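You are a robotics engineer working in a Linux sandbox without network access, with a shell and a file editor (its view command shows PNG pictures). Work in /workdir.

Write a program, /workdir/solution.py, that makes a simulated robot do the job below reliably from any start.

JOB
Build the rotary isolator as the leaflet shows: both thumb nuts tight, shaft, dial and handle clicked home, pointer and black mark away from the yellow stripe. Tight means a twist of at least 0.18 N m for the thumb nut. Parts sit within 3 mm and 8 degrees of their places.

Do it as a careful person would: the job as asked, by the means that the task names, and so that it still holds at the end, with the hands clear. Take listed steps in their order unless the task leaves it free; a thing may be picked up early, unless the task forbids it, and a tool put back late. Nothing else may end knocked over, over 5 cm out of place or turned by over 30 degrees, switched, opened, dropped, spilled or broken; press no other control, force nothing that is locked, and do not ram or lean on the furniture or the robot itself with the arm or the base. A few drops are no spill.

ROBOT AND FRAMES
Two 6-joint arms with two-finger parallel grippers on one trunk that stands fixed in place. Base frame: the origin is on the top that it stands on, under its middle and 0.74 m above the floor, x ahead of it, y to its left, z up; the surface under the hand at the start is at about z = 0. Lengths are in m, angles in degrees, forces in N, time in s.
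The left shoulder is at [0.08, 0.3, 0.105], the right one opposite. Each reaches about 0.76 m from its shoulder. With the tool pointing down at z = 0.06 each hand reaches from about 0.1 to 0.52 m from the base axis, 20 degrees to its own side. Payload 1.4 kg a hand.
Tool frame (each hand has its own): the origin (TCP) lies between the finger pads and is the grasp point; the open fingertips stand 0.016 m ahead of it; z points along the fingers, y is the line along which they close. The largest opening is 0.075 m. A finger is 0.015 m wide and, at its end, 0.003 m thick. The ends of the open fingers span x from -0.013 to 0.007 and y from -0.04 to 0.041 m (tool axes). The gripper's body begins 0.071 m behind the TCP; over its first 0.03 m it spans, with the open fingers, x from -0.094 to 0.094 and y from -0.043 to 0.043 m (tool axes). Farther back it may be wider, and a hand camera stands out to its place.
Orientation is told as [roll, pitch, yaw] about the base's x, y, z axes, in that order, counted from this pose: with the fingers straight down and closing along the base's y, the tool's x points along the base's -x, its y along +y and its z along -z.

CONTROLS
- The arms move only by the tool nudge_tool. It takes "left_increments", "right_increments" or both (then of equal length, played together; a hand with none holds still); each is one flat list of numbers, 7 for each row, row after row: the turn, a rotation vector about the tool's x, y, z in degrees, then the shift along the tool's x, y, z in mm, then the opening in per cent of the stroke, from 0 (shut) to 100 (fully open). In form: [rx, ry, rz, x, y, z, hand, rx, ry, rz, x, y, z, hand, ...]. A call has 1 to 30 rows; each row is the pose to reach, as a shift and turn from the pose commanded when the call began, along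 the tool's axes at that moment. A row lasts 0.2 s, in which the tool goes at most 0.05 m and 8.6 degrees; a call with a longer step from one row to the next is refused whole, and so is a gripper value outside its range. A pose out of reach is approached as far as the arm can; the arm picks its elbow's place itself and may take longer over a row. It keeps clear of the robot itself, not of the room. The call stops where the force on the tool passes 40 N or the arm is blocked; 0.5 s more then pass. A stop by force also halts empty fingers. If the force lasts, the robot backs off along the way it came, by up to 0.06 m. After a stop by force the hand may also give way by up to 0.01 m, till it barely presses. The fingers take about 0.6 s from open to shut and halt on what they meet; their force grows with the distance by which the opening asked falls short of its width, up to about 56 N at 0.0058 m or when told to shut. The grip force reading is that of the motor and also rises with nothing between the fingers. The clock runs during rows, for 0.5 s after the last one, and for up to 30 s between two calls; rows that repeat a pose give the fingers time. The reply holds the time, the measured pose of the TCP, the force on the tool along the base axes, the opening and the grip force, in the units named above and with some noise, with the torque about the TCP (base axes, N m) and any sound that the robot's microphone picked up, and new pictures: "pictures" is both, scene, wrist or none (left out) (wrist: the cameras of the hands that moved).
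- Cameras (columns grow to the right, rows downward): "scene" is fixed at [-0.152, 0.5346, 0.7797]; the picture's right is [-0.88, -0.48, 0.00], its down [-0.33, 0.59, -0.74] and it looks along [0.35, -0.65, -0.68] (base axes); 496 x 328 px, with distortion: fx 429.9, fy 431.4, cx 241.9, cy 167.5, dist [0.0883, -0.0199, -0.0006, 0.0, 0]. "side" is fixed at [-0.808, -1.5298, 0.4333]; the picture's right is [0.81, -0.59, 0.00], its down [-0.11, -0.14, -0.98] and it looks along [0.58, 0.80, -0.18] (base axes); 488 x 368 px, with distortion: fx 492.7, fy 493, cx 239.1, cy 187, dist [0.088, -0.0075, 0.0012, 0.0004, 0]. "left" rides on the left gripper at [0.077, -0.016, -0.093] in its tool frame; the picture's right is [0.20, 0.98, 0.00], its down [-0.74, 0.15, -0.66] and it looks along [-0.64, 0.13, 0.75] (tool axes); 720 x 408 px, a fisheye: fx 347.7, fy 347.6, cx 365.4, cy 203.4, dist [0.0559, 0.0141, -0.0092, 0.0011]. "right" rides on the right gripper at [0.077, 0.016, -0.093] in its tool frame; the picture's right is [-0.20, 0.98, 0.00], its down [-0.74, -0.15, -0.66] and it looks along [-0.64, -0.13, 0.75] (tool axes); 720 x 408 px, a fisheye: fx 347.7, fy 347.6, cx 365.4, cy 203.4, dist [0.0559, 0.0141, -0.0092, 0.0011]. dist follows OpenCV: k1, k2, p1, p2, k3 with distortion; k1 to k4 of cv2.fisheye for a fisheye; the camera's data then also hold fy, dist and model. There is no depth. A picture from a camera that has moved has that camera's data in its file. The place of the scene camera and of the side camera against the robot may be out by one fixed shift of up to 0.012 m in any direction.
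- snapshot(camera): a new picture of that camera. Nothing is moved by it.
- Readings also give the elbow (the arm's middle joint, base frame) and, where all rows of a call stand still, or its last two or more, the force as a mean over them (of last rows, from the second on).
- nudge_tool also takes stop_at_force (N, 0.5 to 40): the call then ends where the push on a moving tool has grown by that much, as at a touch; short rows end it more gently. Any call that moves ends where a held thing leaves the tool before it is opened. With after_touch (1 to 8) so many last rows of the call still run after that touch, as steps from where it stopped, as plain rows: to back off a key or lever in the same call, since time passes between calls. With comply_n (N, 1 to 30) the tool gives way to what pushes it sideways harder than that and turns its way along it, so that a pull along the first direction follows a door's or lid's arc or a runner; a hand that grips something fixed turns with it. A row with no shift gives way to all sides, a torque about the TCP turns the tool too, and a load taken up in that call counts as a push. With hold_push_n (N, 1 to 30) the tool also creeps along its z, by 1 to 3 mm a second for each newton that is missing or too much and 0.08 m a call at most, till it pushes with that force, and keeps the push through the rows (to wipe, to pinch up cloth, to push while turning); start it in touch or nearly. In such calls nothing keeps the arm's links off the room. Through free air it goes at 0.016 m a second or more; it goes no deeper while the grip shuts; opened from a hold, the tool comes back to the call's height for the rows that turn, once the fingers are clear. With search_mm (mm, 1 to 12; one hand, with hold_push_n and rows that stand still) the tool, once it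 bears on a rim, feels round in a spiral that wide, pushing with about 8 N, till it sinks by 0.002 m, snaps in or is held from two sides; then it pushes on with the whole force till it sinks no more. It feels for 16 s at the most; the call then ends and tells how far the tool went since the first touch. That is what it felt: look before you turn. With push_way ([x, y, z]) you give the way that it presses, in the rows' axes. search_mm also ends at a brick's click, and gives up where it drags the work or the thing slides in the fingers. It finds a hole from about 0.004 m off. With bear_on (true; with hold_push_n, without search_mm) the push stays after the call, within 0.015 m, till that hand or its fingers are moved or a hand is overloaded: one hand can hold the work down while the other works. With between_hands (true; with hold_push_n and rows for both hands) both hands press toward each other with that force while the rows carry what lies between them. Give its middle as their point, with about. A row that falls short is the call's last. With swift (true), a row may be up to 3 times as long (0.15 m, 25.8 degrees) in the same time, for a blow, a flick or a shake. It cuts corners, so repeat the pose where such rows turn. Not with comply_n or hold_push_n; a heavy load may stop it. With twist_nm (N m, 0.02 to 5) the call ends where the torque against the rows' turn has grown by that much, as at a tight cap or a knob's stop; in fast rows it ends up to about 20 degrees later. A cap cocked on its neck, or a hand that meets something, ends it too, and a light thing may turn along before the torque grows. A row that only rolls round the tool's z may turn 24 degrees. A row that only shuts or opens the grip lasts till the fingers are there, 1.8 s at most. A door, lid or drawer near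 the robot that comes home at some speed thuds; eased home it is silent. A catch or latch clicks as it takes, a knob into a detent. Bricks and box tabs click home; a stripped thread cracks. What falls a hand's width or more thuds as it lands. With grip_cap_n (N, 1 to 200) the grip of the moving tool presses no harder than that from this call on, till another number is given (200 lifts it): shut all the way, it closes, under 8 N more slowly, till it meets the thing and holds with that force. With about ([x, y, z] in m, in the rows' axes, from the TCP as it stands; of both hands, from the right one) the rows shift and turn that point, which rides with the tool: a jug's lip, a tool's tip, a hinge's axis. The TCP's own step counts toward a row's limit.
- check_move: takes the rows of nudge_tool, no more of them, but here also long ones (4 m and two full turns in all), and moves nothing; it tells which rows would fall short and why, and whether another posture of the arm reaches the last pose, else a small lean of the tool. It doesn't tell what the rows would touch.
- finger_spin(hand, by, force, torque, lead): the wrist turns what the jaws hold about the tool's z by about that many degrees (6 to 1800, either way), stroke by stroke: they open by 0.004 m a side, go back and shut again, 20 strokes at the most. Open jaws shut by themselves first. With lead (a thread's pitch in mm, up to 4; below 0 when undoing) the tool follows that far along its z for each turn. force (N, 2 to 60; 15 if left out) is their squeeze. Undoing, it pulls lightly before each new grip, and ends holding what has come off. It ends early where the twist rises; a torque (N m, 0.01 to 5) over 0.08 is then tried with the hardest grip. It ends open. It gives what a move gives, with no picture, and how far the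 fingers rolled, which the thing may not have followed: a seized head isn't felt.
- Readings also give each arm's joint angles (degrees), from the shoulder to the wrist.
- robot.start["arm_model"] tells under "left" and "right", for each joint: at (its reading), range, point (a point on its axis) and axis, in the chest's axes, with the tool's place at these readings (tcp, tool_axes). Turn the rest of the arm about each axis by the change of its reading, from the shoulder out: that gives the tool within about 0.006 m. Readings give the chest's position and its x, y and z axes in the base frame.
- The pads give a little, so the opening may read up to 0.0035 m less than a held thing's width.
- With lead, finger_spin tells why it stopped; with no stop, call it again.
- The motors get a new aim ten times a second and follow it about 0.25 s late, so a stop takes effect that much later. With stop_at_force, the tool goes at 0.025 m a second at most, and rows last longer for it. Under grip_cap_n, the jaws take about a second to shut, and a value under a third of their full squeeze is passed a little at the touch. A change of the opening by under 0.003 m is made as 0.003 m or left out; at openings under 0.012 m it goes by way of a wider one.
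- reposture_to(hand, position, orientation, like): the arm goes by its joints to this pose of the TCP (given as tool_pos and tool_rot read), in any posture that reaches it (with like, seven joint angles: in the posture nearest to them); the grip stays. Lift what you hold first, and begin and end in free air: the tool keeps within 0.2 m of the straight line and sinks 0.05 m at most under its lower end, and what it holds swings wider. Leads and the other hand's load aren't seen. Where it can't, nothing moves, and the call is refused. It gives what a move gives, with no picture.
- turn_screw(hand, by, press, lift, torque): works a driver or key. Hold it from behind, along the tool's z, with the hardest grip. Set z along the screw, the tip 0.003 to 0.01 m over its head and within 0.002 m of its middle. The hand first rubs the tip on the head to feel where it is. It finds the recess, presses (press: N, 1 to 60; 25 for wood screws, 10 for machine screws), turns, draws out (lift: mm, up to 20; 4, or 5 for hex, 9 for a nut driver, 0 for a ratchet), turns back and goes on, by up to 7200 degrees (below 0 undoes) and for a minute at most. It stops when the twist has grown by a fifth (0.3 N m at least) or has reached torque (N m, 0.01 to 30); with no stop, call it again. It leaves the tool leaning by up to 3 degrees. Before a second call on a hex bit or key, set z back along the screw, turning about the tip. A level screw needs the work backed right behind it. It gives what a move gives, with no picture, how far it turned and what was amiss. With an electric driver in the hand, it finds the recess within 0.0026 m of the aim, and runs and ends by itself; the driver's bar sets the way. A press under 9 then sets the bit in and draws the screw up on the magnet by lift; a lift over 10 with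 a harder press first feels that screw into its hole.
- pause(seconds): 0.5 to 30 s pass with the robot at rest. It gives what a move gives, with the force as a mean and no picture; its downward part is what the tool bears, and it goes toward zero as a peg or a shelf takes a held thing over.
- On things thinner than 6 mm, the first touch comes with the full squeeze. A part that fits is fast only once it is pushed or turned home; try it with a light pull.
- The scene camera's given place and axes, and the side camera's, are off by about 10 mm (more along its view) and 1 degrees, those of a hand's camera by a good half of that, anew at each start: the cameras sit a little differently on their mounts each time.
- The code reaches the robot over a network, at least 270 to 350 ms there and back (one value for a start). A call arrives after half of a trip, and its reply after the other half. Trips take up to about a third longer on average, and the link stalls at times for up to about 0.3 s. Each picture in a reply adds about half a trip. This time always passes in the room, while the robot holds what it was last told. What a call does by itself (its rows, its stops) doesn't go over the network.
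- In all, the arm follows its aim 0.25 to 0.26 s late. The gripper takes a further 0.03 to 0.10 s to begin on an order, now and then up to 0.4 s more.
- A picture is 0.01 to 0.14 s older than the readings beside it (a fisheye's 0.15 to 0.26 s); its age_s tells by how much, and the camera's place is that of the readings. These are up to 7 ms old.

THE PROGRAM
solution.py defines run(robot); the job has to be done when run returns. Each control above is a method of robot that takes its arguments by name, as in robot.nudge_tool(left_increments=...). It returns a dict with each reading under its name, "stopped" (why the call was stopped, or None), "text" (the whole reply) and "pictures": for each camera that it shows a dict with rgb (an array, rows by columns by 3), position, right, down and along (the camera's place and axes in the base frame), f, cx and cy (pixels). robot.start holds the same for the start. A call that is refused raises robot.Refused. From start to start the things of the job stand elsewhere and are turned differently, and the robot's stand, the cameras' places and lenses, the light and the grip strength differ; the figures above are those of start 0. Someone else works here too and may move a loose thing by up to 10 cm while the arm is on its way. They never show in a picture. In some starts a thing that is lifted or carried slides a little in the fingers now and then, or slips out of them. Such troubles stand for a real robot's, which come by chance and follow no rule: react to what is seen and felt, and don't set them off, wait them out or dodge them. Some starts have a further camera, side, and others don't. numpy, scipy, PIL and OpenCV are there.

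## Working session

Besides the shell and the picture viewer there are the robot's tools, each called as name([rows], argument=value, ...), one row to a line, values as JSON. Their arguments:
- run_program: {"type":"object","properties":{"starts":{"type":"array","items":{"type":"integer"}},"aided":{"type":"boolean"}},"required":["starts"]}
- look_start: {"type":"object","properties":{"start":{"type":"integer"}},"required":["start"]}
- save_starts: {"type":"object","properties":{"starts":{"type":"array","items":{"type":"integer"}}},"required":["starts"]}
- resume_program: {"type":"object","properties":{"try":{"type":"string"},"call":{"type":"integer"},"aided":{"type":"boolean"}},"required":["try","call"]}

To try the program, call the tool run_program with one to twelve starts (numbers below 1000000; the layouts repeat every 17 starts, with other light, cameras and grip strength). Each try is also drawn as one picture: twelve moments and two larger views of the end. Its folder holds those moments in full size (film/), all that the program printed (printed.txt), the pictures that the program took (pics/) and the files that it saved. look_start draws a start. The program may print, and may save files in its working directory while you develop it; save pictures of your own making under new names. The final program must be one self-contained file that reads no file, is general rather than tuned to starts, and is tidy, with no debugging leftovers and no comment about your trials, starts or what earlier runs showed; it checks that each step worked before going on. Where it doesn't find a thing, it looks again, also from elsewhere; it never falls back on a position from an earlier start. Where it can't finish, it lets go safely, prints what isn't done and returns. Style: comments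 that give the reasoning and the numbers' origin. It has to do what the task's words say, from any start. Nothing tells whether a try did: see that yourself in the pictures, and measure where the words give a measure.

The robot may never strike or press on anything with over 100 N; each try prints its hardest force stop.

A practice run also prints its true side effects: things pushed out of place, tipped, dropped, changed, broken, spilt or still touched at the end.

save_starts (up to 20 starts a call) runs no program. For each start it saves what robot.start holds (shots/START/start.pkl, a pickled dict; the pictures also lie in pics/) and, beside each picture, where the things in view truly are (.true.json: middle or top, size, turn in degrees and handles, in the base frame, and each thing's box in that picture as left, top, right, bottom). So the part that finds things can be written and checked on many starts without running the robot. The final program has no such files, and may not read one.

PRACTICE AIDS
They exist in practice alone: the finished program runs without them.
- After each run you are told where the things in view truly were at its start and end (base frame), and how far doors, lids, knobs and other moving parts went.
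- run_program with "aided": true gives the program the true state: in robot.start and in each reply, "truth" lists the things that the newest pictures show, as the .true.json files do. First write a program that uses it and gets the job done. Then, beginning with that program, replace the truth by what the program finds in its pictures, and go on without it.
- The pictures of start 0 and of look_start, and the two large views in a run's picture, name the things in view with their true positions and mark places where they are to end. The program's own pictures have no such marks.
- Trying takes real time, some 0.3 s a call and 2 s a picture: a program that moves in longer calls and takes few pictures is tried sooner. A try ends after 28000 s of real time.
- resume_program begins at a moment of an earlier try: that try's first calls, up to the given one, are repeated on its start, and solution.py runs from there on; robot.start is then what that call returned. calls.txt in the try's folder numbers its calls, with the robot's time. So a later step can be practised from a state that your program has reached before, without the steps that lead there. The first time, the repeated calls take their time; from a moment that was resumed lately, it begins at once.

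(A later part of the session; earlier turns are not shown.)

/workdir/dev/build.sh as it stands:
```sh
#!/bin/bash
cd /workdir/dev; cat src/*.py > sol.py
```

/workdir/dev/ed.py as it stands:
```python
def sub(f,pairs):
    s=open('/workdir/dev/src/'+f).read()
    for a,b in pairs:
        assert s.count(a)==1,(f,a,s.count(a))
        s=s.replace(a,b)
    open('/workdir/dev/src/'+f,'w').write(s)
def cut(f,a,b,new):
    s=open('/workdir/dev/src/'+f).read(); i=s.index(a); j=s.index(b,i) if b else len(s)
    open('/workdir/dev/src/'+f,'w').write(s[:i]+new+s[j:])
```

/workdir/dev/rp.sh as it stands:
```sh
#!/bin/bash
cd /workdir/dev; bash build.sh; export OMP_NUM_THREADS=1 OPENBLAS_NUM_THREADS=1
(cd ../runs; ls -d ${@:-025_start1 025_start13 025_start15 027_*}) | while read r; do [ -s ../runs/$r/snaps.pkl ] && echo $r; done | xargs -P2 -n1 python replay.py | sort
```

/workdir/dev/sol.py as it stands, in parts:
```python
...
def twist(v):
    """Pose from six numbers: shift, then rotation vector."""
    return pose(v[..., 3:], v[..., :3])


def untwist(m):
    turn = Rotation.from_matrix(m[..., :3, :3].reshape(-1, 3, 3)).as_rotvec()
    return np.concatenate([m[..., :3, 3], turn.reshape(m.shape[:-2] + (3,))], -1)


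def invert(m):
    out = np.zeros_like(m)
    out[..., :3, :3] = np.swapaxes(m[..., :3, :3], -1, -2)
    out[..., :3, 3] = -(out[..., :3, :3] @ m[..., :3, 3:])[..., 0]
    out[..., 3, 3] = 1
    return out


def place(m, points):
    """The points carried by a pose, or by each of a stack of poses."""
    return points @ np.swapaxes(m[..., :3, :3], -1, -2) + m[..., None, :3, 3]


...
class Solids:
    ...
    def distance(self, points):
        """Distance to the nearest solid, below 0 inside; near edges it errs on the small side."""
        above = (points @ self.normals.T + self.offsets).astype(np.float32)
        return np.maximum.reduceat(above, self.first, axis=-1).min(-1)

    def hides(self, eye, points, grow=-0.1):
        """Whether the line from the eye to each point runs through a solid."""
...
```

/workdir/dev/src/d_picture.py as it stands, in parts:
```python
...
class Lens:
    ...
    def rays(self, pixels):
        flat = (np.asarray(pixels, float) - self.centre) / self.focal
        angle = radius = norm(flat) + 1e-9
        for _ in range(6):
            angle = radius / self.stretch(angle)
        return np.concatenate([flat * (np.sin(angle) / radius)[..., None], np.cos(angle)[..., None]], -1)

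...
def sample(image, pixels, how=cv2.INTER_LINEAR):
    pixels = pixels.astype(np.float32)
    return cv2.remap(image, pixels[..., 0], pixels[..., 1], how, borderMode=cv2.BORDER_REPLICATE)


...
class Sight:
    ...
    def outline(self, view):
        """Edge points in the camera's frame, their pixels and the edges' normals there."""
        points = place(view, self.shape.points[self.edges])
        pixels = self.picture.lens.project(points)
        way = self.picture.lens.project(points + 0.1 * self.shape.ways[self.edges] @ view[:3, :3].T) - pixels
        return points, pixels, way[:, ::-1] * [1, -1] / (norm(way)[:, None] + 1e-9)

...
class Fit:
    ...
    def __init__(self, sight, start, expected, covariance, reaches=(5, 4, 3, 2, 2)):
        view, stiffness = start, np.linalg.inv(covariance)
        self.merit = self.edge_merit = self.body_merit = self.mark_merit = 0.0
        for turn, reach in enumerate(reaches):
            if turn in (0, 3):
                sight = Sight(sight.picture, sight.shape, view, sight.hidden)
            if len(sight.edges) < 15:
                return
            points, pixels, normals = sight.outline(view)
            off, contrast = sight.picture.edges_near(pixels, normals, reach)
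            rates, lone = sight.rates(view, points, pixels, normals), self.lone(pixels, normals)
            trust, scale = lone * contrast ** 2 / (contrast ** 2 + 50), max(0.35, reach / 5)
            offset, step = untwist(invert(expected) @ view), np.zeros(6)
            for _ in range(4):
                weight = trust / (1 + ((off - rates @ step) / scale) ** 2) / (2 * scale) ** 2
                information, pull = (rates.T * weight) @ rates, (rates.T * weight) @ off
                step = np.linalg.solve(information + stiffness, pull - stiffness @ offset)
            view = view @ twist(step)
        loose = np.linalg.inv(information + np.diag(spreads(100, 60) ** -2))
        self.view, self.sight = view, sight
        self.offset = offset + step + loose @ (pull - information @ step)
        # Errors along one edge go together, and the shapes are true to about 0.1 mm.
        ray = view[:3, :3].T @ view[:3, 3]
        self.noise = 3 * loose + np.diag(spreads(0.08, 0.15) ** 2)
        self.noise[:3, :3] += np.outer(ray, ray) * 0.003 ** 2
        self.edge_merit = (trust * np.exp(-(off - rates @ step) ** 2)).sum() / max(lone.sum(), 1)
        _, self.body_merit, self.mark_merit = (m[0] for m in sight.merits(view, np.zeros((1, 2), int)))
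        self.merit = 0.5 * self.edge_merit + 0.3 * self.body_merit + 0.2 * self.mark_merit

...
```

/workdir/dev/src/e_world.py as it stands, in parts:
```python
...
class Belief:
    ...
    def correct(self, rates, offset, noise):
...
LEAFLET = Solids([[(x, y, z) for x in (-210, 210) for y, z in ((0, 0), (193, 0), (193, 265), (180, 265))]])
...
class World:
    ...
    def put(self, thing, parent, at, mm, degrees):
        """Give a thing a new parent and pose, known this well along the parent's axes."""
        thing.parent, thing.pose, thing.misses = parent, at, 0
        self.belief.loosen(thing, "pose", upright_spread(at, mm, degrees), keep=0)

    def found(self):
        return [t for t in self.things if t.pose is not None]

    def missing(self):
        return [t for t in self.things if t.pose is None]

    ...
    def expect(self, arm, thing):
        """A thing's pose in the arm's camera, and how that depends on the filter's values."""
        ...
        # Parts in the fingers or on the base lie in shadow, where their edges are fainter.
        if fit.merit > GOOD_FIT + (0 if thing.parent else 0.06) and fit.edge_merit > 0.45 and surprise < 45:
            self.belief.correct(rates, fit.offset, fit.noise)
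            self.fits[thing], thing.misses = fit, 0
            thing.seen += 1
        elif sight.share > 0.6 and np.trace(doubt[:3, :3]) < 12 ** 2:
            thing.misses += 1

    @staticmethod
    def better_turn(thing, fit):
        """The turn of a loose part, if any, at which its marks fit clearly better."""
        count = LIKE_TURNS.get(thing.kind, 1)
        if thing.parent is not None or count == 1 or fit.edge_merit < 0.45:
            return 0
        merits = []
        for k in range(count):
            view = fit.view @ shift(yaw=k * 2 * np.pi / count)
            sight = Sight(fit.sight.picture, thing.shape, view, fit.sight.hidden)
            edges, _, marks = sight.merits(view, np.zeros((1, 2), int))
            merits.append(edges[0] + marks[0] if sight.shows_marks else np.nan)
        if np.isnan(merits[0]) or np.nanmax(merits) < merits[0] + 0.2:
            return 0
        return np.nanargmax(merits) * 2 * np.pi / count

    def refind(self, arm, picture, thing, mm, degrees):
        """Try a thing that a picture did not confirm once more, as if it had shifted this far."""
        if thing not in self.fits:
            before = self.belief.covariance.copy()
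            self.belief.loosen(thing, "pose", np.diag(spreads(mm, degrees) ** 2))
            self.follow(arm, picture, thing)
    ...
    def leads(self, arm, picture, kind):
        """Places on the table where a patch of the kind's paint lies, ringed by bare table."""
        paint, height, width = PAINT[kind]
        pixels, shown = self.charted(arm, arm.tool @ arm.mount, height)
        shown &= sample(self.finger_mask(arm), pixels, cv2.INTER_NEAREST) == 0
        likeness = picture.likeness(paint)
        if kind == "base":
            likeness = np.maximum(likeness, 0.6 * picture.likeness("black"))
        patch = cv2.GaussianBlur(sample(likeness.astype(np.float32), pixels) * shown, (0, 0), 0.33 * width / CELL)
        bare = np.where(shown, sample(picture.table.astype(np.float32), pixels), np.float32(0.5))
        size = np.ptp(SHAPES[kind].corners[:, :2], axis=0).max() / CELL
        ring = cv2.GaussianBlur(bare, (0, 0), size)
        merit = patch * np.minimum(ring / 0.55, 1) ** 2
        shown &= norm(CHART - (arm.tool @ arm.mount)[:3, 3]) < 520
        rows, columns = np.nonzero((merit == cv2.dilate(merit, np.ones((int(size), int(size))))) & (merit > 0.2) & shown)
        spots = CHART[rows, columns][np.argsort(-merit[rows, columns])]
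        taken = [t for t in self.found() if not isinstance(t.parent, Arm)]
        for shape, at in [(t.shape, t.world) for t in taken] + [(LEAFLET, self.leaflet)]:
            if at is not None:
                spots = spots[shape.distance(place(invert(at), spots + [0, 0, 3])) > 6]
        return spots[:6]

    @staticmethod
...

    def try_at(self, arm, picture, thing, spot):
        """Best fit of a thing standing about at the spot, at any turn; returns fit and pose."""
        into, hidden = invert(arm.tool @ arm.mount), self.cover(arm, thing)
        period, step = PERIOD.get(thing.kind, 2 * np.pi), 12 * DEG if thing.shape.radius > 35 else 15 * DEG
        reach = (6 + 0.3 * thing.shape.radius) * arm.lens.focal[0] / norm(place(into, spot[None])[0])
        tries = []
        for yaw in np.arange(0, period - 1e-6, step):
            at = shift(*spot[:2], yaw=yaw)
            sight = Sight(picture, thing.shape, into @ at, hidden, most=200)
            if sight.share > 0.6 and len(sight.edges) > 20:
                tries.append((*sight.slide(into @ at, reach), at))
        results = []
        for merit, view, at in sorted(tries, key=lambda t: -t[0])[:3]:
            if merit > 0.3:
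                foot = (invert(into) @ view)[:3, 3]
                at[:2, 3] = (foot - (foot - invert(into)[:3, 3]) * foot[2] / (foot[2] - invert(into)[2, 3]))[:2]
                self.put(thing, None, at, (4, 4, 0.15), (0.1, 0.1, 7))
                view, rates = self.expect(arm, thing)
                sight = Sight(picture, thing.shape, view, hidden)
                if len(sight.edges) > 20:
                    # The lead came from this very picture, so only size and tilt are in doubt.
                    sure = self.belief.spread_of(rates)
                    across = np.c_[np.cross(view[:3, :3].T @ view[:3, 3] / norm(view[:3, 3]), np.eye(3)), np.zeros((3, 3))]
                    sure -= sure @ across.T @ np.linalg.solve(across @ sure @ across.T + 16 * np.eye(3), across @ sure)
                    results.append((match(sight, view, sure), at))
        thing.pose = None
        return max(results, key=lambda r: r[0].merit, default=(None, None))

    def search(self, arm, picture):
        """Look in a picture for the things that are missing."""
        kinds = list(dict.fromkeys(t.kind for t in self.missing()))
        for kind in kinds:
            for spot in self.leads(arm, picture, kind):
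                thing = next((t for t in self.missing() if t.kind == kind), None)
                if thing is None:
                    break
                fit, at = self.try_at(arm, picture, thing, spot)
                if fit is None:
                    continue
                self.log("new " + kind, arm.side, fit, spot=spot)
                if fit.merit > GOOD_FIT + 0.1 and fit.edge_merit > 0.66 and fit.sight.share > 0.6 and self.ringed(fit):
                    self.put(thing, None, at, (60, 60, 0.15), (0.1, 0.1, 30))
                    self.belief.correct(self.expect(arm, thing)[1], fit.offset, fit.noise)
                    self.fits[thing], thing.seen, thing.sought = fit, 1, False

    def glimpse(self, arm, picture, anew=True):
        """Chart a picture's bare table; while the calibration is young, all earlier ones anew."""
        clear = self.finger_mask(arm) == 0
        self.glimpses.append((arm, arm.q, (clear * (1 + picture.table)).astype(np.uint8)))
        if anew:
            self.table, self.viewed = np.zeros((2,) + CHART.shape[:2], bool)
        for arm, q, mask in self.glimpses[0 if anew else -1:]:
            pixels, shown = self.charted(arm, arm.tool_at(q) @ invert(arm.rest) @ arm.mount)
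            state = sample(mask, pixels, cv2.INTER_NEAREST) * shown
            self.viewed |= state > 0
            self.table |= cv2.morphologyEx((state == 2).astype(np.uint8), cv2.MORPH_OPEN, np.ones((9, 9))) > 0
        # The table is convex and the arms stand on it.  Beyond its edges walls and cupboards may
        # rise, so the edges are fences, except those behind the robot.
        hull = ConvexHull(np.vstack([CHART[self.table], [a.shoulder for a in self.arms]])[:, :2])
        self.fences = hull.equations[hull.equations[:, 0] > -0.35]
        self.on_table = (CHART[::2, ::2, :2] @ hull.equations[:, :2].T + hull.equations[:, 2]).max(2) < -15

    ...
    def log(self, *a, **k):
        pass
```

```bash
cd /workdir/dev; cat > /tmp/e1.py <<'EOF'
import sys; sys.path.insert(0,'/workdir/dev')
from ed import *
cut('e_world.py', '''    @staticmethod
    def ringed(fit):''', '''    def try_at(''', '''    @staticmethod
    def credit(fit):
        """How likely a fit is a part, above 1 for a true one.  Bare table has to show round its
        outline, as it doesn't round a piece of another part or a drawing on the leaflet."""
        if fit.edge_merit < 0.5 or fit.body_merit < 0.42:
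            return 0.0
        picture, back = fit.sight.picture, invert(fit.view)
        _, pixels, normals = fit.sight.outline(fit.view)
        beside = np.vstack([pixels + 3.5 * normals, pixels - 3.5 * normals])
        beside = beside[~fit.sight.shape.hides(back[:3, 3], place(back, 2000 * picture.lens.rays(beside)))]
        bare = sample(picture.table.astype(np.float32), beside[None]).mean() if len(beside) else 0.0
        return fit.merit + 0.5 * min(bare, 0.85) - 0.25 * max(0.9 - fit.sight.share, 0)

''')
cut('e_world.py', '''    def search(self, arm, picture):''', '''    def glimpse(''', '''    def search(self, arm, picture):
        """Look in a picture for the things that are missing.  Where several kinds would fit one
        spot, the likeliest takes it."""
        finds = []
        for kind, thing in {t.kind: t for t in self.missing()}.items():
            for spot in self.leads(arm, picture, kind):
                fit, at = self.try_at(arm, picture, thing, spot)
                if fit is not None:
                    finds.append((self.credit(fit), kind, fit, at))
                    self.log("new " + kind, arm.side, fit, finds[-1][0], spot=spot)
        for credit, kind, fit, at in sorted(finds, key=lambda find: -find[0]):
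            thing = next((t for t in self.missing() if t.kind == kind), None)
            if credit > 1 and thing is not None and self.vacant(at[None, :3, 3])[0]:
                self.put(thing, None, at, (60, 60, 0.15), (0.1, 0.1, 30))
                view, rates = self.expect(arm, thing)
                self.belief.correct(rates, untwist(invert(view) @ fit.expected @ twist(fit.offset)), fit.noise)
                self.fits[thing], thing.seen, thing.sought = fit, 1, False

''')
sub('e_world.py', [('''        taken = [t for t in self.found() if not isinstance(t.parent, Arm)]
        for shape, at in [(t.shape, t.world) for t in taken] + [(LEAFLET, self.leaflet)]:
            if at is not None:
                spots = spots[shape.distance(place(invert(at), spots + [0, 0, 3])) > 6]
        return spots[:6]
''', '''        return spots[self.vacant(spots)][:6]

    def vacant(self, spots):
        """Which spots on the table nothing known stands on."""
        known = [(t.shape, t.world) for t in self.found() if not isinstance(t.parent, Arm)] + [(LEAFLET, self.leaflet)]
        return np.all([np.ones(len(spots))] + [shape.distance(place(invert(at), spots + 3 * UP)) > 6
                                               for shape, at in known if at is not None], axis=0)
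''')])
sub('d_picture.py', [('self.view, self.sight = view, sight', 'self.view, self.sight, self.expected = view, sight, expected')])
EOF
python /tmp/e1.py; ./rp.sh
```

```text
bash: ./rp.sh: Permission denied
```

```bash
cd /workdir/dev; bash rp.sh
```

```text
025_start1 17/20 17s worst 2.3 missing [] once [] 
025_start13 11/19 14s worst 2.9 missing [] once [] 
025_start15 8/21 16s worst 1.9 missing [] once [] 
027_start17 7/11 14s worst 7.9 missing [] once ['handle', 'cam', 'cam', 'bridge', 'bridge'] 
027_start18 7/21 15s worst 1.7 missing [] once [] 
027_start20 5/13 10s worst 2.7 missing [] once ['cam'] 
027_start21 8/14 15s worst 2.2 missing [] once [] 
027_start22 8/21 18s worst 3.2 missing [] once [] 
027_start23 6/10 14s worst 3.5 missing [] once [] 
027_start24 5/11 14s worst 3.5 missing [] once ['nut', 'nut'] 
027_start25 6/11 14s worst 1.5 missing [] once ['bridge', 'nut'] 
027_start26 6/17 17s worst 3.4 missing [] once ['grey deck', 'end plate'] 
027_start27 7/17 17s worst 3.6 missing [] once [] 
027_start28 7/11 17s worst 2.4 missing [] once [] 
```

```bash
cd /workdir/dev; echo '{}' > cfg.json; bash build.sh; cat ../solution.py; df -h /workdir | tail -1
```

```text
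import sys; sys.path.insert(0,'/workdir/dev')
from drive import run
/dev/vda        252G  3.5G   78G   5% /
```

run_program(starts=[30,31,32,33,34,35,36,37,38,39,40,46])

```text
start 30: the program ran to its end; ended at 1317 s after 593 calls; force stops 0; side effects: none; picture: runs/028_start30/film.png
truly, at the start (base frame, m): contact deck middle [0.344, -0.036, 0.008], turned 107.0 degrees; contact bridge middle [0.258, -0.41, 0.005], turned -18.0 degrees; switch cam middle [0.27, -0.486, 0.006], turned 150.0 degrees; contact deck middle [0.422, 0.131, 0.008], turned 97.0 degrees; contact bridge middle [0.134, -0.344, 0.005], turned -58.0 degrees; switch cam middle [0.181, -0.273, 0.006], turned -82.0 degrees; contact deck middle [0.258, 0.111, 0.008], turned -34.0 degrees; contact bridge middle [0.264, -0.311, 0.005], turned -115.0 degrees; switch cam middle [0.249, -0.363, 0.006], turned -82.0 degrees; end plate middle [0.135, -0.179, 0.007], turned -75.0 degrees; square shaft middle [0.276, -0.088, 0.047], turned -83.0 degrees; thumb nut middle [0.319, -0.604, 0.007], turned 18.0 degrees; thumb nut middle [0.306, -0.34, 0.007], turned -89.0 degrees; dial plate middle [0.412, -0.147, 0.012], turned -94.0 degrees; switch handle middle [0.157, -0.538, 0.015], turned 40.0 degrees; isolator base middle [0.295, -0.2, 0.042], turned -90.0 degrees
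truly, at the end (base frame, m): contact deck middle [0.302, -0.201, 0.024], turned -111.0 degrees; contact bridge middle [0.283, -0.193, 0.041], turned 69.0 degrees; switch cam middle [0.302, -0.2, 0.057], turned -111.0 degrees; contact deck middle [0.302, -0.201, 0.04], turned -111.0 degrees; contact bridge middle [0.283, -0.193, 0.057], turned -111.0 degrees; switch cam middle [0.302, -0.2, 0.025], turned 69.0 degrees; contact deck middle [0.302, -0.2, 0.056], turned -111.0 degrees; contact bridge middle [0.283, -0.193, 0.025], turned -111.0 degrees; switch cam middle [0.302, -0.2, 0.041], turned -111.0 degrees; end plate middle [0.302, -0.201, 0.07], turned -110.0 degrees; square shaft middle [0.302, -0.2, 0.057], turned -111.0 degrees; thumb nut middle [0.289, -0.236, 0.076], turned -59.0 degrees; thumb nut middle [0.316, -0.165, 0.076], turned -41.0 degrees; dial plate middle [0.302, -0.2, 0.083], turned -110.0 degrees; switch handle middle [0.303, -0.2, 0.109], turned -111.0 degrees; isolator base middle [0.302, -0.2, 0.042], turned -111.0 degrees
bridge: the bridge is no longer where it was seen
nut: the fingers are not round the nut
done 15 cpu 103 wall 2191 MB 270

start 31: the program ran to its end; ended at 1363 s after 619 calls; force stops 0; side effects: none; picture: runs/028_start31/film.png
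truly, at the start (base frame, m): contact deck middle [0.122, 0.148, 0.008], turned -103.0 degrees; contact bridge middle [0.3, -0.46, 0.005], turned -68.0 degrees; switch cam middle [0.169, -0.543, 0.006], turned -92.0 degrees; contact deck middle [0.264, 0.05, 0.008], turned 44.0 degrees; contact bridge middle [0.184, -0.181, 0.005], turned 85.0 degrees; switch cam middle [0.156, -0.11, 0.006], turned -178.0 degrees; contact deck middle [0.418, 0.167, 0.008], turned 17.0 degrees; contact bridge middle [0.337, -0.548, 0.005], turned 0.0 degrees; switch cam middle [0.111, -0.432, 0.006], turned -8.0 degrees; end plate middle [0.41, -0.111, 0.007], turned -104.0 degrees; square shaft middle [0.202, -0.059, 0.047], turned -79.0 degrees; thumb nut middle [0.35, -0.399, 0.007], turned 68.0 degrees; thumb nut middle [0.281, -0.602, 0.007], turned -55.0 degrees; dial plate middle [0.304, -0.285, 0.012], turned 91.0 degrees; switch handle middle [0.408, -0.221, 0.015], turned 121.0 degrees; isolator base middle [0.295, -0.15, 0.042], turned -90.0 degrees
truly, at the end (base frame, m): contact deck middle [0.303, -0.145, 0.024], turned -114.0 degrees; contact bridge middle [0.285, -0.137, 0.041], turned -114.0 degrees; switch cam middle [0.303, -0.146, 0.057], turned -114.0 degrees; contact deck middle [0.303, -0.145, 0.04], turned -114.0 degrees; contact bridge middle [0.285, -0.137, 0.025], turned 66.0 degrees; switch cam middle [0.303, -0.145, 0.041], turned 66.0 degrees; contact deck middle [0.303, -0.145, 0.056], turned -115.0 degrees; contact bridge middle [0.284, -0.136, 0.057], turned 65.0 degrees; switch cam middle [0.303, -0.145, 0.025], turned 66.0 degrees; end plate middle [0.303, -0.146, 0.07], turned -113.0 degrees; square shaft middle [0.303, -0.145, 0.057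], turned -114.0 degrees; thumb nut middle [0.318, -0.111, 0.076], turned -140.0 degrees; thumb nut middle [0.287, -0.18, 0.076], turned 59.0 degrees; dial plate middle [0.303, -0.145, 0.083], turned -114.0 degrees; switch handle middle [0.303, -0.146, 0.109], turned -115.0 degrees; isolator base middle [0.303, -0.145, 0.042], turned -114.0 degrees
black deck: the right arm was stopped: stopped in row 6 (right hand): the held thing left the tool; the commanded pose is now the measured one
grey deck: the left arm was stopped: stopped in row 6 (left hand): the held thing left the tool; the commanded pose is now the measured one
done 15 cpu 101 wall 2299 MB 270

start 32: the program ran to its end; ended at 437 s after 275 calls; force stops 0; side effects: none; picture: runs/028_start32/film.png
truly, at the start (base frame, m): contact deck middle [0.46, 0.237, 0.008], turned -14.0 degrees; contact bridge middle [0.199, -0.142, 0.005], turned 37.0 degrees; switch cam middle [0.421, -0.126, 0.006], turned 31.0 degrees; contact deck middle [0.377, 0.386, 0.008], turned 159.0 degrees; contact bridge middle [0.301, -0.388, 0.005], turned 131.0 degrees; switch cam middle [0.251, 0.085, 0.006], turned 123.0 degrees; contact deck middle [0.152, -0.056, 0.008], turned -85.0 degrees; contact bridge middle [0.127, -0.358, 0.005], turned 66.0 degrees; switch cam middle [0.111, -0.175, 0.006], turned -113.0 degrees; end plate middle [0.145, 0.161, 0.007], turned 90.0 degrees; square shaft middle [0.374, -0.016, 0.047], turned -86.0 degrees; thumb nut middle [0.246, -0.228, 0.007], turned 165.0 degrees; thumb nut middle [0.265, -0.171, 0.007], turned -143.0 degrees; dial plate middle [0.358, -0.255, 0.012], turned 10.0 degrees; switch handle middle [0.211, -0.379, 0.015], turned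 40.0 degrees; leaflet middle [0.562, -0.101, 0.133], turned -91.0 degrees
truly, at the end (base frame, m): contact deck middle [0.296, -0.05, 0.024], turned -90.0 degrees; contact bridge middle [0.199, -0.142, 0.005], turned 37.0 degrees; switch cam middle [0.421, -0.126, 0.006], turned 31.0 degrees; contact deck middle [0.377, 0.386, 0.008], turned 159.0 degrees; contact bridge middle [0.301, -0.388, 0.005], turned 131.0 degrees; switch cam middle [0.251, 0.085, 0.006], turned 123.0 degrees; contact deck middle [0.152, -0.056, 0.008], turned -85.0 degrees; contact bridge middle [0.127, -0.358, 0.005], turned 66.0 degrees; switch cam middle [0.295, -0.05, 0.026], turned -90.0 degrees; end plate middle [0.145, 0.161, 0.007], turned 90.0 degrees; square shaft middle [0.295, -0.05, 0.057], turned -90.0 degrees; thumb nut middle [0.246, -0.228, 0.007], turned 165.0 degrees; thumb nut middle [0.265, -0.171, 0.007], turned -143.0 degrees; dial plate middle [0.358, -0.255, 0.012], turned 10.0 degrees; switch handle middle [0.211, -0.379, 0.015], turned 40.0 degrees; leaflet middle [0.562, -0.101, 0.133], turned -91.0 degrees
cam: the fingers did not close on the cam as they should
bridge: the fingers did not close on the bridge as they should
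bridge: no hand can get at the bridge
bridge: no hand can get at the bridge
bridge: no hand can get at the bridge
bridge: no hand can get at the bridge
bridge: no hand can get at the bridge
STOP the bridge could not be fitted
done 3 cpu 53 wall 636 MB 247

start 33: the program ran to its end; ended at 1306 s after 597 calls; force stops 0; side effects: none; picture: runs/028_start33/film.png
truly, at the start (base frame, m): contact deck middle [0.327, 0.076, 0.008], turned -97.0 degrees; contact bridge middle [0.184, -0.115, 0.005], turned 41.0 degrees; switch cam middle [0.37, -0.062, 0.006], turned 20.0 degrees; contact deck middle [0.086, 0.124, 0.008], turned -6.0 degrees; contact bridge middle [0.439, -0.443, 0.005], turned 145.0 degrees; switch cam middle [0.171, -0.267, 0.006], turned -17.0 degrees; contact deck middle [0.218, 0.173, 0.008], turned -13.0 degrees; contact bridge middle [0.25, -0.395, 0.005], turned -23.0 degrees; switch cam middle [0.4, -0.199, 0.006], turned 90.0 degrees; end plate middle [0.165, -0.028, 0.007], turned 74.0 degrees; square shaft middle [0.26, -0.039, 0.047], turned -103.0 degrees; thumb nut middle [0.331, -0.533, 0.007], turned -80.0 degrees; thumb nut middle [0.32, -0.411, 0.007], turned 151.0 degrees; dial plate middle [0.389, -0.278, 0.012], turned 78.0 degrees; switch handle middle [0.152, -0.195, 0.015], turned -95.0 degrees; leaflet middle [0.58, -0.213, 0.133], turned -89.0 degrees
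truly, at the end (base frame, m): contact deck middle [0.295, -0.148, 0.024], turned -107.0 degrees; contact bridge middle [0.276, -0.142, 0.041], turned -107.0 degrees; switch cam middle [0.295, -0.148, 0.057], turned -107.0 degrees; contact deck middle [0.295, -0.148, 0.04], turned -107.0 degrees; contact bridge middle [0.275, -0.143, 0.057], turned -107.0 degrees; switch cam middle [0.295, -0.149, 0.025], turned -107.0 degrees; contact deck middle [0.294, -0.149, 0.056], turned -107.0 degrees; contact bridge middle [0.276, -0.143, 0.025], turned 73.0 degrees; switch cam middle [0.295, -0.149, 0.041], turned 73.0 degrees; end plate middle [0.295, -0.149, 0.07], turned 74.0 degrees; square shaft middle [0.295, -0.149, 0.057], turned -107.0 degrees; thumb nut middle [0.284, -0.185, 0.076], turned 166.0 degrees; thumb nut middle [0.306, -0.112, 0.076], turned 133.0 degrees; dial plate middle [0.295, -0.149, 0.083], turned -104.0 degrees; switch handle middle [0.324, -0.309, 0.015], turned 2.0 degrees; leaflet middle [0.58, -0.213, 0.133], turned -89.0 degrees
black deck: the black deck is no longer where it was seen
bridge: the right arm was stopped: stopped in row 4 (right hand): the held thing left the tool; the commanded pose is now the measured one
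nut: the fingers are not round the nut
dial: the dial lies otherwise than it was thought to
handle: the handle can't be made out in the fingers
handle: the handle can't be made out in the fingers
handle: the handle can't be made out in the fingers
handle: the handle can't be made out in the fingers
handle: the handle can't be made out in the fingers
handle: the handle can't be made out in the fingers
STOP the handle could not be fitted
done 14 cpu 103 wall 2267 MB 272

start 34: the program ran to its end; ended at 1338 s after 612 calls; force stops 0; side effects: none; picture: runs/028_start34/film.png
truly, at the start (base frame, m): contact deck middle [0.058, -0.145, 0.008], turned -56.0 degrees; contact bridge middle [0.332, -0.11, 0.005], turned -144.0 degrees; switch cam middle [0.177, -0.389, 0.006], turned 169.0 degrees; contact deck middle [0.284, 0.037, 0.008], turned -104.0 degrees; contact bridge middle [0.356, -0.478, 0.005], turned 43.0 degrees; switch cam middle [0.239, -0.56, 0.006], turned -120.0 degrees; contact deck middle [0.216, 0.161, 0.008], turned -133.0 degrees; contact bridge middle [0.418, -0.435, 0.005], turned -26.0 degrees; switch cam middle [0.132, -0.459, 0.006], turned -84.0 degrees; end plate middle [0.144, 0.011, 0.007], turned 80.0 degrees; square shaft middle [0.213, -0.038, 0.047], turned -88.0 degrees; thumb nut middle [0.341, -0.171, 0.007], turned 25.0 degrees; thumb nut middle [0.346, -0.223, 0.007], turned 20.0 degrees; dial plate middle [0.255, -0.352, 0.012], turned 87.0 degrees; switch handle middle [0.273, -0.506, 0.015], turned 162.0 degrees; isolator base middle [0.245, -0.2, 0.042], turned -90.0 degrees
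truly, at the end (base frame, m): contact deck middle [0.243, -0.199, 0.024], turned -96.0 degrees; switch cam middle [0.244, -0.199, 0.025], turned -96.0 degrees; contact deck middle [0.244, -0.199, 0.04], turned -97.0 degrees; contact bridge middle [0.224, -0.197, 0.041], turned 83.0 degrees; switch cam middle [0.244, -0.199, 0.057], turned -95.0 degrees; contact deck middle [0.244, -0.199, 0.056], turned -97.0 degrees; contact bridge middle [0.223, -0.197, 0.057], turned -97.0 degrees; switch cam middle [0.244, -0.199, 0.041], turned -96.0 degrees; end plate middle [0.243, -0.2, 0.07], turned 84.0 degrees; square shaft middle [0.244, -0.199, 0.057], turned -96.0 degrees; thumb nut middle [0.24, -0.237, 0.076], turned -12.0 degrees; thumb nut middle [0.248, -0.161, 0.076], turned 126.0 degrees; dial plate middle [0.244, -0.199, 0.083], turned -96.0 degrees; switch handle middle [0.244, -0.199, 0.109], turned -96.0 degrees; isolator base middle [0.244, -0.199, 0.042], turned -96.0 degrees; leaflet middle [0.524, -0.108, 0.133], turned -88.0 degrees
cam: the right arm was stopped: stopped in row 6 (right hand): the held thing left the tool; the commanded pose is now the measured one
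bridge: the bridge is no longer where it was seen
nut: the fingers are not round the nut
done 15 cpu 109 wall 2401 MB 276

start 35: the program ran to its end; ended at 655 s after 395 calls; force stops 0; side effects: none; picture: runs/028_start35/film.png
truly, at the start (base frame, m): contact deck middle [0.194, 0.112, 0.008], turned -102.0 degrees; contact bridge middle [0.158, -0.168, 0.005], turned -44.0 degrees; switch cam middle [0.169, -0.092, 0.006], turned -11.0 degrees; contact deck middle [-0.006, -0.199, 0.008], turned 61.0 degrees; contact bridge middle [0.349, -0.411, 0.005], turned -92.0 degrees; switch cam middle [0.358, -0.302, 0.006], turned -78.0 degrees; contact deck middle [0.075, 0.069, 0.008], turned -65.0 degrees; contact bridge middle [0.246, -0.303, 0.005], turned -87.0 degrees; switch cam middle [0.479, -0.467, 0.006], turned -140.0 degrees; end plate middle [0.23, -0.034, 0.007], turned -15.0 degrees; square shaft middle [0.185, -0.245, 0.047], turned -10.0 degrees; thumb nut middle [0.534, -0.313, 0.007], turned 93.0 degrees; thumb nut middle [0.584, -0.367, 0.007], turned -135.0 degrees; dial plate middle [0.439, -0.259, 0.012], turned -12.0 degrees; switch handle middle [0.445, -0.593, 0.015], turned -141.0 degrees; isolator base middle [0.315, -0.18, 0.042], turned -45.0 degrees
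truly, at the end (base frame, m): contact deck middle [0.314, -0.18, 0.024], turned -46.0 degrees; contact bridge middle [0.299, -0.194, 0.025], turned -45.0 degrees; switch cam middle [0.315, -0.18, 0.026], turned -45.0 degrees; contact deck middle [-0.101, -0.172, 0.008], turned 120.0 degrees; contact bridge middle [0.349, -0.411, 0.005], turned -92.0 degrees; switch cam middle [0.358, -0.302, 0.006], turned -78.0 degrees; contact deck middle [0.075, 0.069, 0.008], turned -65.0 degrees; contact bridge middle [0.277, -0.377, 0.005], turned 27.0 degrees; switch cam middle [0.479, -0.467, 0.006], turned -140.0 degrees; end plate middle [0.23, -0.034, 0.007], turned -15.0 degrees; square shaft middle [0.315, -0.18, 0.057], turned -45.0 degrees; thumb nut middle [0.534, -0.313, 0.007], turned 93.0 degrees; thumb nut middle [0.584, -0.367, 0.007], turned -135.0 degrees; dial plate middle [0.439, -0.259, 0.012], turned -12.0 degrees; switch handle middle [0.445, -0.593, 0.015], turned -141.0 degrees; isolator base middle [0.315, -0.18, 0.042], turned -45.0 degrees
black deck: the fingers did not close on the black deck as they should
black deck: the fingers did not close on the black deck as they should
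black deck: the right arm finds no free way
black deck: the right arm finds no free way
black deck: the fingers did not close on the black deck as they should
black deck: the right arm finds no free way
STOP the black deck could not be fitted
done 4 cpu 87 wall 917 MB 248

start 36: the program ran to its end; ended at 94 s after 35 calls; force stops 0; side effects: is shaft is still touched; picture: runs/028_start36/film.png
truly, at the start (base frame, m): contact deck middle [0.221, 0.074, 0.008], turned 133.0 degrees; contact bridge middle [0.216, -0.414, 0.005], turned 161.0 degrees; switch cam middle [0.405, -0.19, 0.006], turned -103.0 degrees; contact deck middle [0.358, -0.005, 0.008], turned -144.0 degrees; contact bridge middle [0.296, -0.477, 0.005], turned -156.0 degrees; switch cam middle [0.106, -0.2, 0.006], turned -140.0 degrees; contact deck middle [0.185, 0.213, 0.008], turned 38.0 degrees; contact bridge middle [0.253, -0.573, 0.005], turned -95.0 degrees; switch cam middle [0.145, -0.35, 0.006], turned -179.0 degrees; end plate middle [0.148, -0.105, 0.007], turned -103.0 degrees; square shaft middle [0.222, -0.043, 0.047], turned -123.0 degrees; thumb nut middle [0.164, -0.564, 0.007], turned 39.0 degrees; thumb nut middle [0.412, -0.257, 0.007], turned 59.0 degrees; dial plate middle [0.291, -0.317, 0.012], turned -157.0 degrees; switch handle middle [0.405, -0.447, 0.015], turned 124.0 degrees; isolator base middle [0.295, -0.15, 0.042], turned -90.0 degrees
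truly, at the end (base frame, m): contact deck middle [0.221, 0.074, 0.008], turned 133.0 degrees; contact bridge middle [0.216, -0.414, 0.005], turned 161.0 degrees; switch cam middle [0.405, -0.19, 0.006], turned -103.0 degrees; contact deck middle [0.358, -0.005, 0.008], turned -144.0 degrees; contact bridge middle [0.296, -0.477, 0.005], turned -156.0 degrees; switch cam middle [0.106, -0.2, 0.006], turned -140.0 degrees; contact deck middle [0.185, 0.213, 0.008], turned 38.0 degrees; contact bridge middle [0.253, -0.573, 0.005], turned -95.0 degrees; switch cam middle [0.145, -0.35, 0.006], turned -179.0 degrees; end plate middle [0.148, -0.105, 0.007], turned -103.0 degrees; square shaft middle [0.296, -0.15, 0.119], turned -91.0 degrees; thumb nut middle [0.164, -0.564, 0.007], turned 39.0 degrees; thumb nut middle [0.412, -0.257, 0.007], turned 59.0 degrees; dial plate middle [0.291, -0.317, 0.012], turned -157.0 degrees; switch handle middle [0.405, -0.447, 0.015], turned 124.0 degrees; isolator base middle [0.295, -0.15, 0.042], turned -90.0 degrees
shaft: the shaft can't be made out in the fingers
shaft: the right arm is at the end of its reach
shaft: no hand can get at the shaft
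shaft: no hand can get at the shaft
shaft: no hand can get at the shaft
shaft: no hand can get at the shaft
STOP the shaft could not be fitted
The right hand is not put away: no hand can get at the shaft
done 0 cpu 27 wall 157 MB 224

start 37: the program ran to its end; ended at 432 s after 196 calls; force stops 0; side effects: none; picture: runs/028_start37/film.png
truly, at the start (base frame, m): contact deck middle [0.252, 0.109, 0.008], turned 168.0 degrees; contact bridge middle [0.267, -0.383, 0.005], turned 16.0 degrees; switch cam middle [0.388, -0.121, 0.006], turned -89.0 degrees; contact deck middle [0.447, 0.103, 0.008], turned 4.0 degrees; contact bridge middle [0.138, -0.369, 0.005], turned -13.0 degrees; switch cam middle [0.241, -0.496, 0.006], turned 90.0 degrees; contact deck middle [0.359, -0.037, 0.008], turned -74.0 degrees; contact bridge middle [0.361, -0.554, 0.005], turned -39.0 degrees; switch cam middle [0.313, -0.554, 0.006], turned -150.0 degrees; end plate middle [0.075, -0.128, 0.007], turned -77.0 degrees; square shaft middle [0.184, -0.198, 0.047], turned -66.0 degrees; thumb nut middle [0.382, -0.278, 0.007], turned -2.0 degrees; thumb nut middle [0.347, -0.636, 0.007], turned 129.0 degrees; dial plate middle [0.185, -0.569, 0.012], turned 7.0 degrees; switch handle middle [0.314, -0.494, 0.015], turned 8.0 degrees; isolator base middle [0.295, -0.2, 0.042], turned -90.0 degrees
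truly, at the end (base frame, m): contact deck middle [0.296, -0.199, 0.024], turned -90.0 degrees; contact bridge middle [0.275, -0.199, 0.025], turned 90.0 degrees; switch cam middle [0.388, -0.121, 0.006], turned -89.0 degrees; contact deck middle [0.455, 0.1, 0.008], turned 5.0 degrees; contact bridge middle [0.215, -0.459, 0.005], turned 36.0 degrees; switch cam middle [0.295, -0.2, 0.026], turned 90.0 degrees; contact deck middle [0.359, -0.037, 0.008], turned -74.0 degrees; contact bridge middle [0.361, -0.554, 0.005], turned -39.0 degrees; switch cam middle [0.313, -0.554, 0.006], turned -150.0 degrees; end plate middle [0.075, -0.128, 0.007], turned -77.0 degrees; square shaft middle [0.295, -0.2, 0.057], turned -90.0 degrees; thumb nut middle [0.382, -0.278, 0.007], turned -2.0 degrees; thumb nut middle [0.347, -0.636, 0.007], turned 129.0 degrees; dial plate middle [0.185, -0.569, 0.012], turned 7.0 degrees; switch handle middle [0.314, -0.494, 0.015], turned 8.0 degrees; isolator base middle [0.295, -0.2, 0.042], turned -90.0 degrees
bridge: the fingers did not close on the bridge as they should
black deck: the black deck is no longer where it was seen
black deck: the black deck lies otherwise than it was thought to
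black deck: the black deck lies otherwise than it was thought to
black deck: the black deck lies otherwise than it was thought to
black deck: the black deck is no longer where it was seen
black deck: the black deck lies otherwise than it was thought to
STOP the black deck could not be fitted
done 4 cpu 56 wall 606 MB 257

start 38: the program ran to its end; ended at 1322 s after 612 calls; force stops 0; side effects: none; picture: runs/028_start38/film.png
truly, at the start (base frame, m): contact deck middle [0.149, -0.038, 0.008], turned -141.0 degrees; contact bridge middle [0.121, -0.393, 0.005], turned -1.0 degrees; switch cam middle [0.43, -0.431, 0.006], turned -167.0 degrees; contact deck middle [0.344, 0.195, 0.008], turned -132.0 degrees; contact bridge middle [0.242, -0.48, 0.005], turned 31.0 degrees; switch cam middle [0.28, -0.589, 0.006], turned 100.0 degrees; contact deck middle [0.131, 0.085, 0.008], turned -8.0 degrees; contact bridge middle [0.424, -0.125, 0.005], turned 38.0 degrees; switch cam middle [0.145, -0.171, 0.006], turned 62.0 degrees; end plate middle [0.313, 0.072, 0.007], turned 85.0 degrees; square shaft middle [0.33, -0.025, 0.047], turned -71.0 degrees; thumb nut middle [0.413, -0.288, 0.007], turned 68.0 degrees; thumb nut middle [0.229, -0.365, 0.007], turned 178.0 degrees; dial plate middle [0.157, -0.291, 0.012], turned -117.0 degrees; switch handle middle [0.354, -0.474, 0.015], turned -157.0 degrees; leaflet middle [0.578, -0.18, 0.133], turned -90.0 degrees
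truly, at the end (base frame, m): contact deck middle [0.296, -0.15, 0.024], turned -100.0 degrees; contact bridge middle [0.275, -0.146, 0.025], turned 80.0 degrees; switch cam middle [0.295, -0.15, 0.057], turned -100.0 degrees; contact deck middle [0.296, -0.149, 0.04], turned -100.0 degrees; contact bridge middle [0.275, -0.145, 0.041], turned 80.0 degrees; switch cam middle [0.295, -0.15, 0.041], turned 80.0 degrees; contact deck middle [0.295, -0.15, 0.056], turned -100.0 degrees; contact bridge middle [0.275, -0.147, 0.057], turned -100.0 degrees; end plate middle [0.294, -0.15, 0.07], turned 80.0 degrees; square shaft middle [0.295, -0.15, 0.057], turned -100.0 degrees; thumb nut middle [0.288, -0.187, 0.076], turned -109.0 degrees; thumb nut middle [0.301, -0.112, 0.076], turned -39.0 degrees; dial plate middle [0.295, -0.15, 0.083], turned -100.0 degrees; switch handle middle [0.295, -0.15, 0.109], turned -100.0 degrees; leaflet middle [0.578, -0.18, 0.133], turned -90.0 degrees; isolator base middle [0.295, -0.15, 0.042], turned -100.0 degrees
cam: the cam is no longer where it was seen
done 15 cpu 99 wall 2176 MB 266

start 39: the program ran to its end; ended at 1433 s after 640 calls; force stops 0; side effects: none; picture: runs/028_start39/film.png
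truly, at the start (base frame, m): contact deck middle [0.15, -0.089, 0.008], turned 151.0 degrees; contact bridge middle [0.143, -0.006, 0.005], turned 143.0 degrees; switch cam middle [0.351, -0.289, 0.006], turned 178.0 degrees; contact deck middle [0.374, 0.076, 0.008], turned -75.0 degrees; contact bridge middle [0.235, -0.436, 0.005], turned 67.0 degrees; switch cam middle [0.27, -0.337, 0.006], turned -112.0 degrees; contact deck middle [0.401, 0.294, 0.008], turned 133.0 degrees; contact bridge middle [0.17, -0.299, 0.005], turned 45.0 degrees; switch cam middle [0.436, -0.185, 0.006], turned -119.0 degrees; end plate middle [0.27, 0.194, 0.007], turned 173.0 degrees; square shaft middle [0.332, -0.01, 0.047], turned -62.0 degrees; thumb nut middle [0.408, -0.399, 0.007], turned -84.0 degrees; thumb nut middle [0.39, -0.493, 0.007], turned 71.0 degrees; dial plate middle [0.276, -0.274, 0.012], turned -104.0 degrees; switch handle middle [0.205, -0.531, 0.015], turned 13.0 degrees; isolator base middle [0.295, -0.15, 0.042], turned -90.0 degrees
truly, at the end (base frame, m): contact deck middle [0.298, -0.15, 0.024], turned -95.0 degrees; contact bridge middle [0.278, -0.15, 0.057], turned 86.0 degrees; switch cam middle [0.299, -0.151, 0.041], turned -94.0 degrees; contact deck middle [0.299, -0.15, 0.04], turned -95.0 degrees; contact bridge middle [0.279, -0.149, 0.041], turned 85.0 degrees; switch cam middle [0.299, -0.151, 0.025], turned -94.0 degrees; contact deck middle [0.299, -0.151, 0.056], turned -94.0 degrees; contact bridge middle [0.277, -0.149, 0.026], turned -95.0 degrees; switch cam middle [0.299, -0.151, 0.057], turned -94.0 degrees; end plate middle [0.299, -0.151, 0.07], turned 86.0 degrees; square shaft middle [0.298, -0.151, 0.057], turned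 -94.0 degrees; thumb nut middle [0.301, -0.113, 0.076], turned 60.0 degrees; thumb nut middle [0.296, -0.189, 0.076], turned -14.0 degrees; dial plate middle [0.298, -0.151, 0.083], turned -94.0 degrees; switch handle middle [0.299, -0.151, 0.109], turned -95.0 degrees; isolator base middle [0.298, -0.151, 0.042], turned -94.0 degrees
bridge: the bridge does not go on
done 15 cpu 113 wall 2498 MB 282

start 40: the program ran to its end; ended at 1418 s after 625 calls; force stops 0; side effects: none; picture: runs/028_start40/film.png
truly, at the start (base frame, m): contact deck middle [0.17, -0.049, 0.008], turned 17.0 degrees; contact bridge middle [0.359, -0.495, 0.005], turned -152.0 degrees; switch cam middle [0.327, -0.345, 0.006], turned 53.0 degrees; contact deck middle [0.325, 0.041, 0.008], turned 4.0 degrees; contact bridge middle [0.249, -0.406, 0.005], turned -77.0 degrees; switch cam middle [0.377, -0.307, 0.006], turned -57.0 degrees; contact deck middle [0.288, 0.223, 0.008], turned 46.0 degrees; contact bridge middle [0.394, -0.261, 0.005], turned 150.0 degrees; switch cam middle [0.193, -0.348, 0.006], turned -136.0 degrees; end plate middle [0.157, 0.103, 0.007], turned -162.0 degrees; square shaft middle [0.306, -0.038, 0.047], turned -123.0 degrees; thumb nut middle [0.165, -0.42, 0.007], turned 23.0 degrees; thumb nut middle [0.384, -0.194, 0.007], turned -82.0 degrees; dial plate middle [0.148, -0.207, 0.012], turned 132.0 degrees; switch handle middle [0.14, -0.494, 0.015], turned -40.0 degrees; leaflet middle [0.567, -0.254, 0.133], turned -86.0 degrees
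truly, at the end (base frame, m): contact deck middle [0.302, -0.189, 0.024], turned -108.0 degrees; contact bridge middle [0.282, -0.183, 0.057], turned -108.0 degrees; switch cam middle [0.301, -0.189, 0.041], turned 72.0 degrees; contact deck middle [0.302, -0.189, 0.04], turned -108.0 degrees; contact bridge middle [0.282, -0.183, 0.025], turned -107.0 degrees; switch cam middle [0.301, -0.189, 0.057], turned -108.0 degrees; contact deck middle [0.302, -0.189, 0.056], turned -108.0 degrees; contact bridge middle [0.282, -0.183, 0.041], turned 72.0 degrees; switch cam middle [0.301, -0.189, 0.025], turned -109.0 degrees; end plate middle [0.301, -0.19, 0.07], turned -107.0 degrees; square shaft middle [0.301, -0.189, 0.057], turned 72.0 degrees; thumb nut middle [0.313, -0.153, 0.076], turned 59.0 degrees; thumb nut middle [0.29, -0.226, 0.076], turned 3.0 degrees; dial plate middle [0.301, -0.189, 0.083], turned -107.0 degrees; switch handle middle [0.302, -0.19, 0.109], turned -108.0 degrees; leaflet middle [0.567, -0.254, 0.133], turned -86.0 degrees
grey deck: the grey deck is no longer where it was seen
dial: the fingers did not close on the dial as they should
dial: the dial is no longer where it was seen
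dial: the dial does not click home
done 15 cpu 110 wall 2476 MB 273

start 46: the program ran to its end; ended at 629 s after 321 calls; force stops 0; side effects: none; picture: runs/028_start46/film.png
truly, at the start (base frame, m): contact deck middle [0.07, -0.095, 0.008], turned 14.0 degrees; contact bridge middle [0.197, -0.093, 0.005], turned -117.0 degrees; switch cam middle [0.295, -0.298, 0.006], turned 155.0 degrees; contact deck middle [0.138, 0.1, 0.008], turned -61.0 degrees; contact bridge middle [0.37, -0.497, 0.005], turned -109.0 degrees; switch cam middle [0.301, -0.059, 0.006], turned 126.0 degrees; contact deck middle [0.002, 0.137, 0.008], turned -129.0 degrees; contact bridge middle [0.225, -0.366, 0.005], turned -58.0 degrees; switch cam middle [0.181, -0.323, 0.006], turned 164.0 degrees; end plate middle [0.412, -0.103, 0.007], turned 125.0 degrees; square shaft middle [0.176, -0.184, 0.047], turned -24.0 degrees; thumb nut middle [0.603, -0.295, 0.007], turned -59.0 degrees; thumb nut middle [0.379, -0.325, 0.007], turned -25.0 degrees; dial plate middle [0.444, -0.243, 0.012], turned -31.0 degrees; switch handle middle [0.586, -0.434, 0.015], turned 13.0 degrees; isolator base middle [0.315, -0.18, 0.042], turned -45.0 degrees
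truly, at the end (base frame, m): contact deck middle [0.315, -0.18, 0.024], turned -45.0 degrees; contact bridge middle [0.3, -0.195, 0.041], turned -44.0 degrees; switch cam middle [0.315, -0.18, 0.042], turned -45.0 degrees; contact deck middle [0.315, -0.18, 0.04], turned -45.0 degrees; contact bridge middle [0.37, -0.497, 0.005], turned -109.0 degrees; switch cam middle [0.301, -0.059, 0.006], turned 126.0 degrees; contact deck middle [-0.107, 0.104, 0.008], turned -138.0 degrees; contact bridge middle [0.301, -0.195, 0.025], turned -45.0 degrees; switch cam middle [0.315, -0.18, 0.026], turned 135.0 degrees; end plate middle [0.412, -0.104, 0.007], turned 127.0 degrees; square shaft middle [0.315, -0.18, 0.057], turned -45.0 degrees; thumb nut middle [0.603, -0.295, 0.007], turned -59.0 degrees; thumb nut middle [0.379, -0.325, 0.007], turned -25.0 degrees; dial plate middle [0.444, -0.243, 0.012], turned -31.0 degrees; switch handle middle [0.586, -0.434, 0.015], turned 13.0 degrees; isolator base middle [0.315, -0.18, 0.042], turned -45.0 degrees
brown deck: the left arm was stopped: stopped in row 21 (left hand): the arm was blocked; the commanded pose is now the measured one
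grey deck: the right arm finds no free way
grey deck: the right arm finds no free way
grey deck: the right arm finds no free way
grey deck: the right arm finds no free way
grey deck: the right arm finds no free way
grey deck: the right arm finds no free way
STOP the grey deck could not be fitted
done 7 cpu 83 wall 931 MB 277
```

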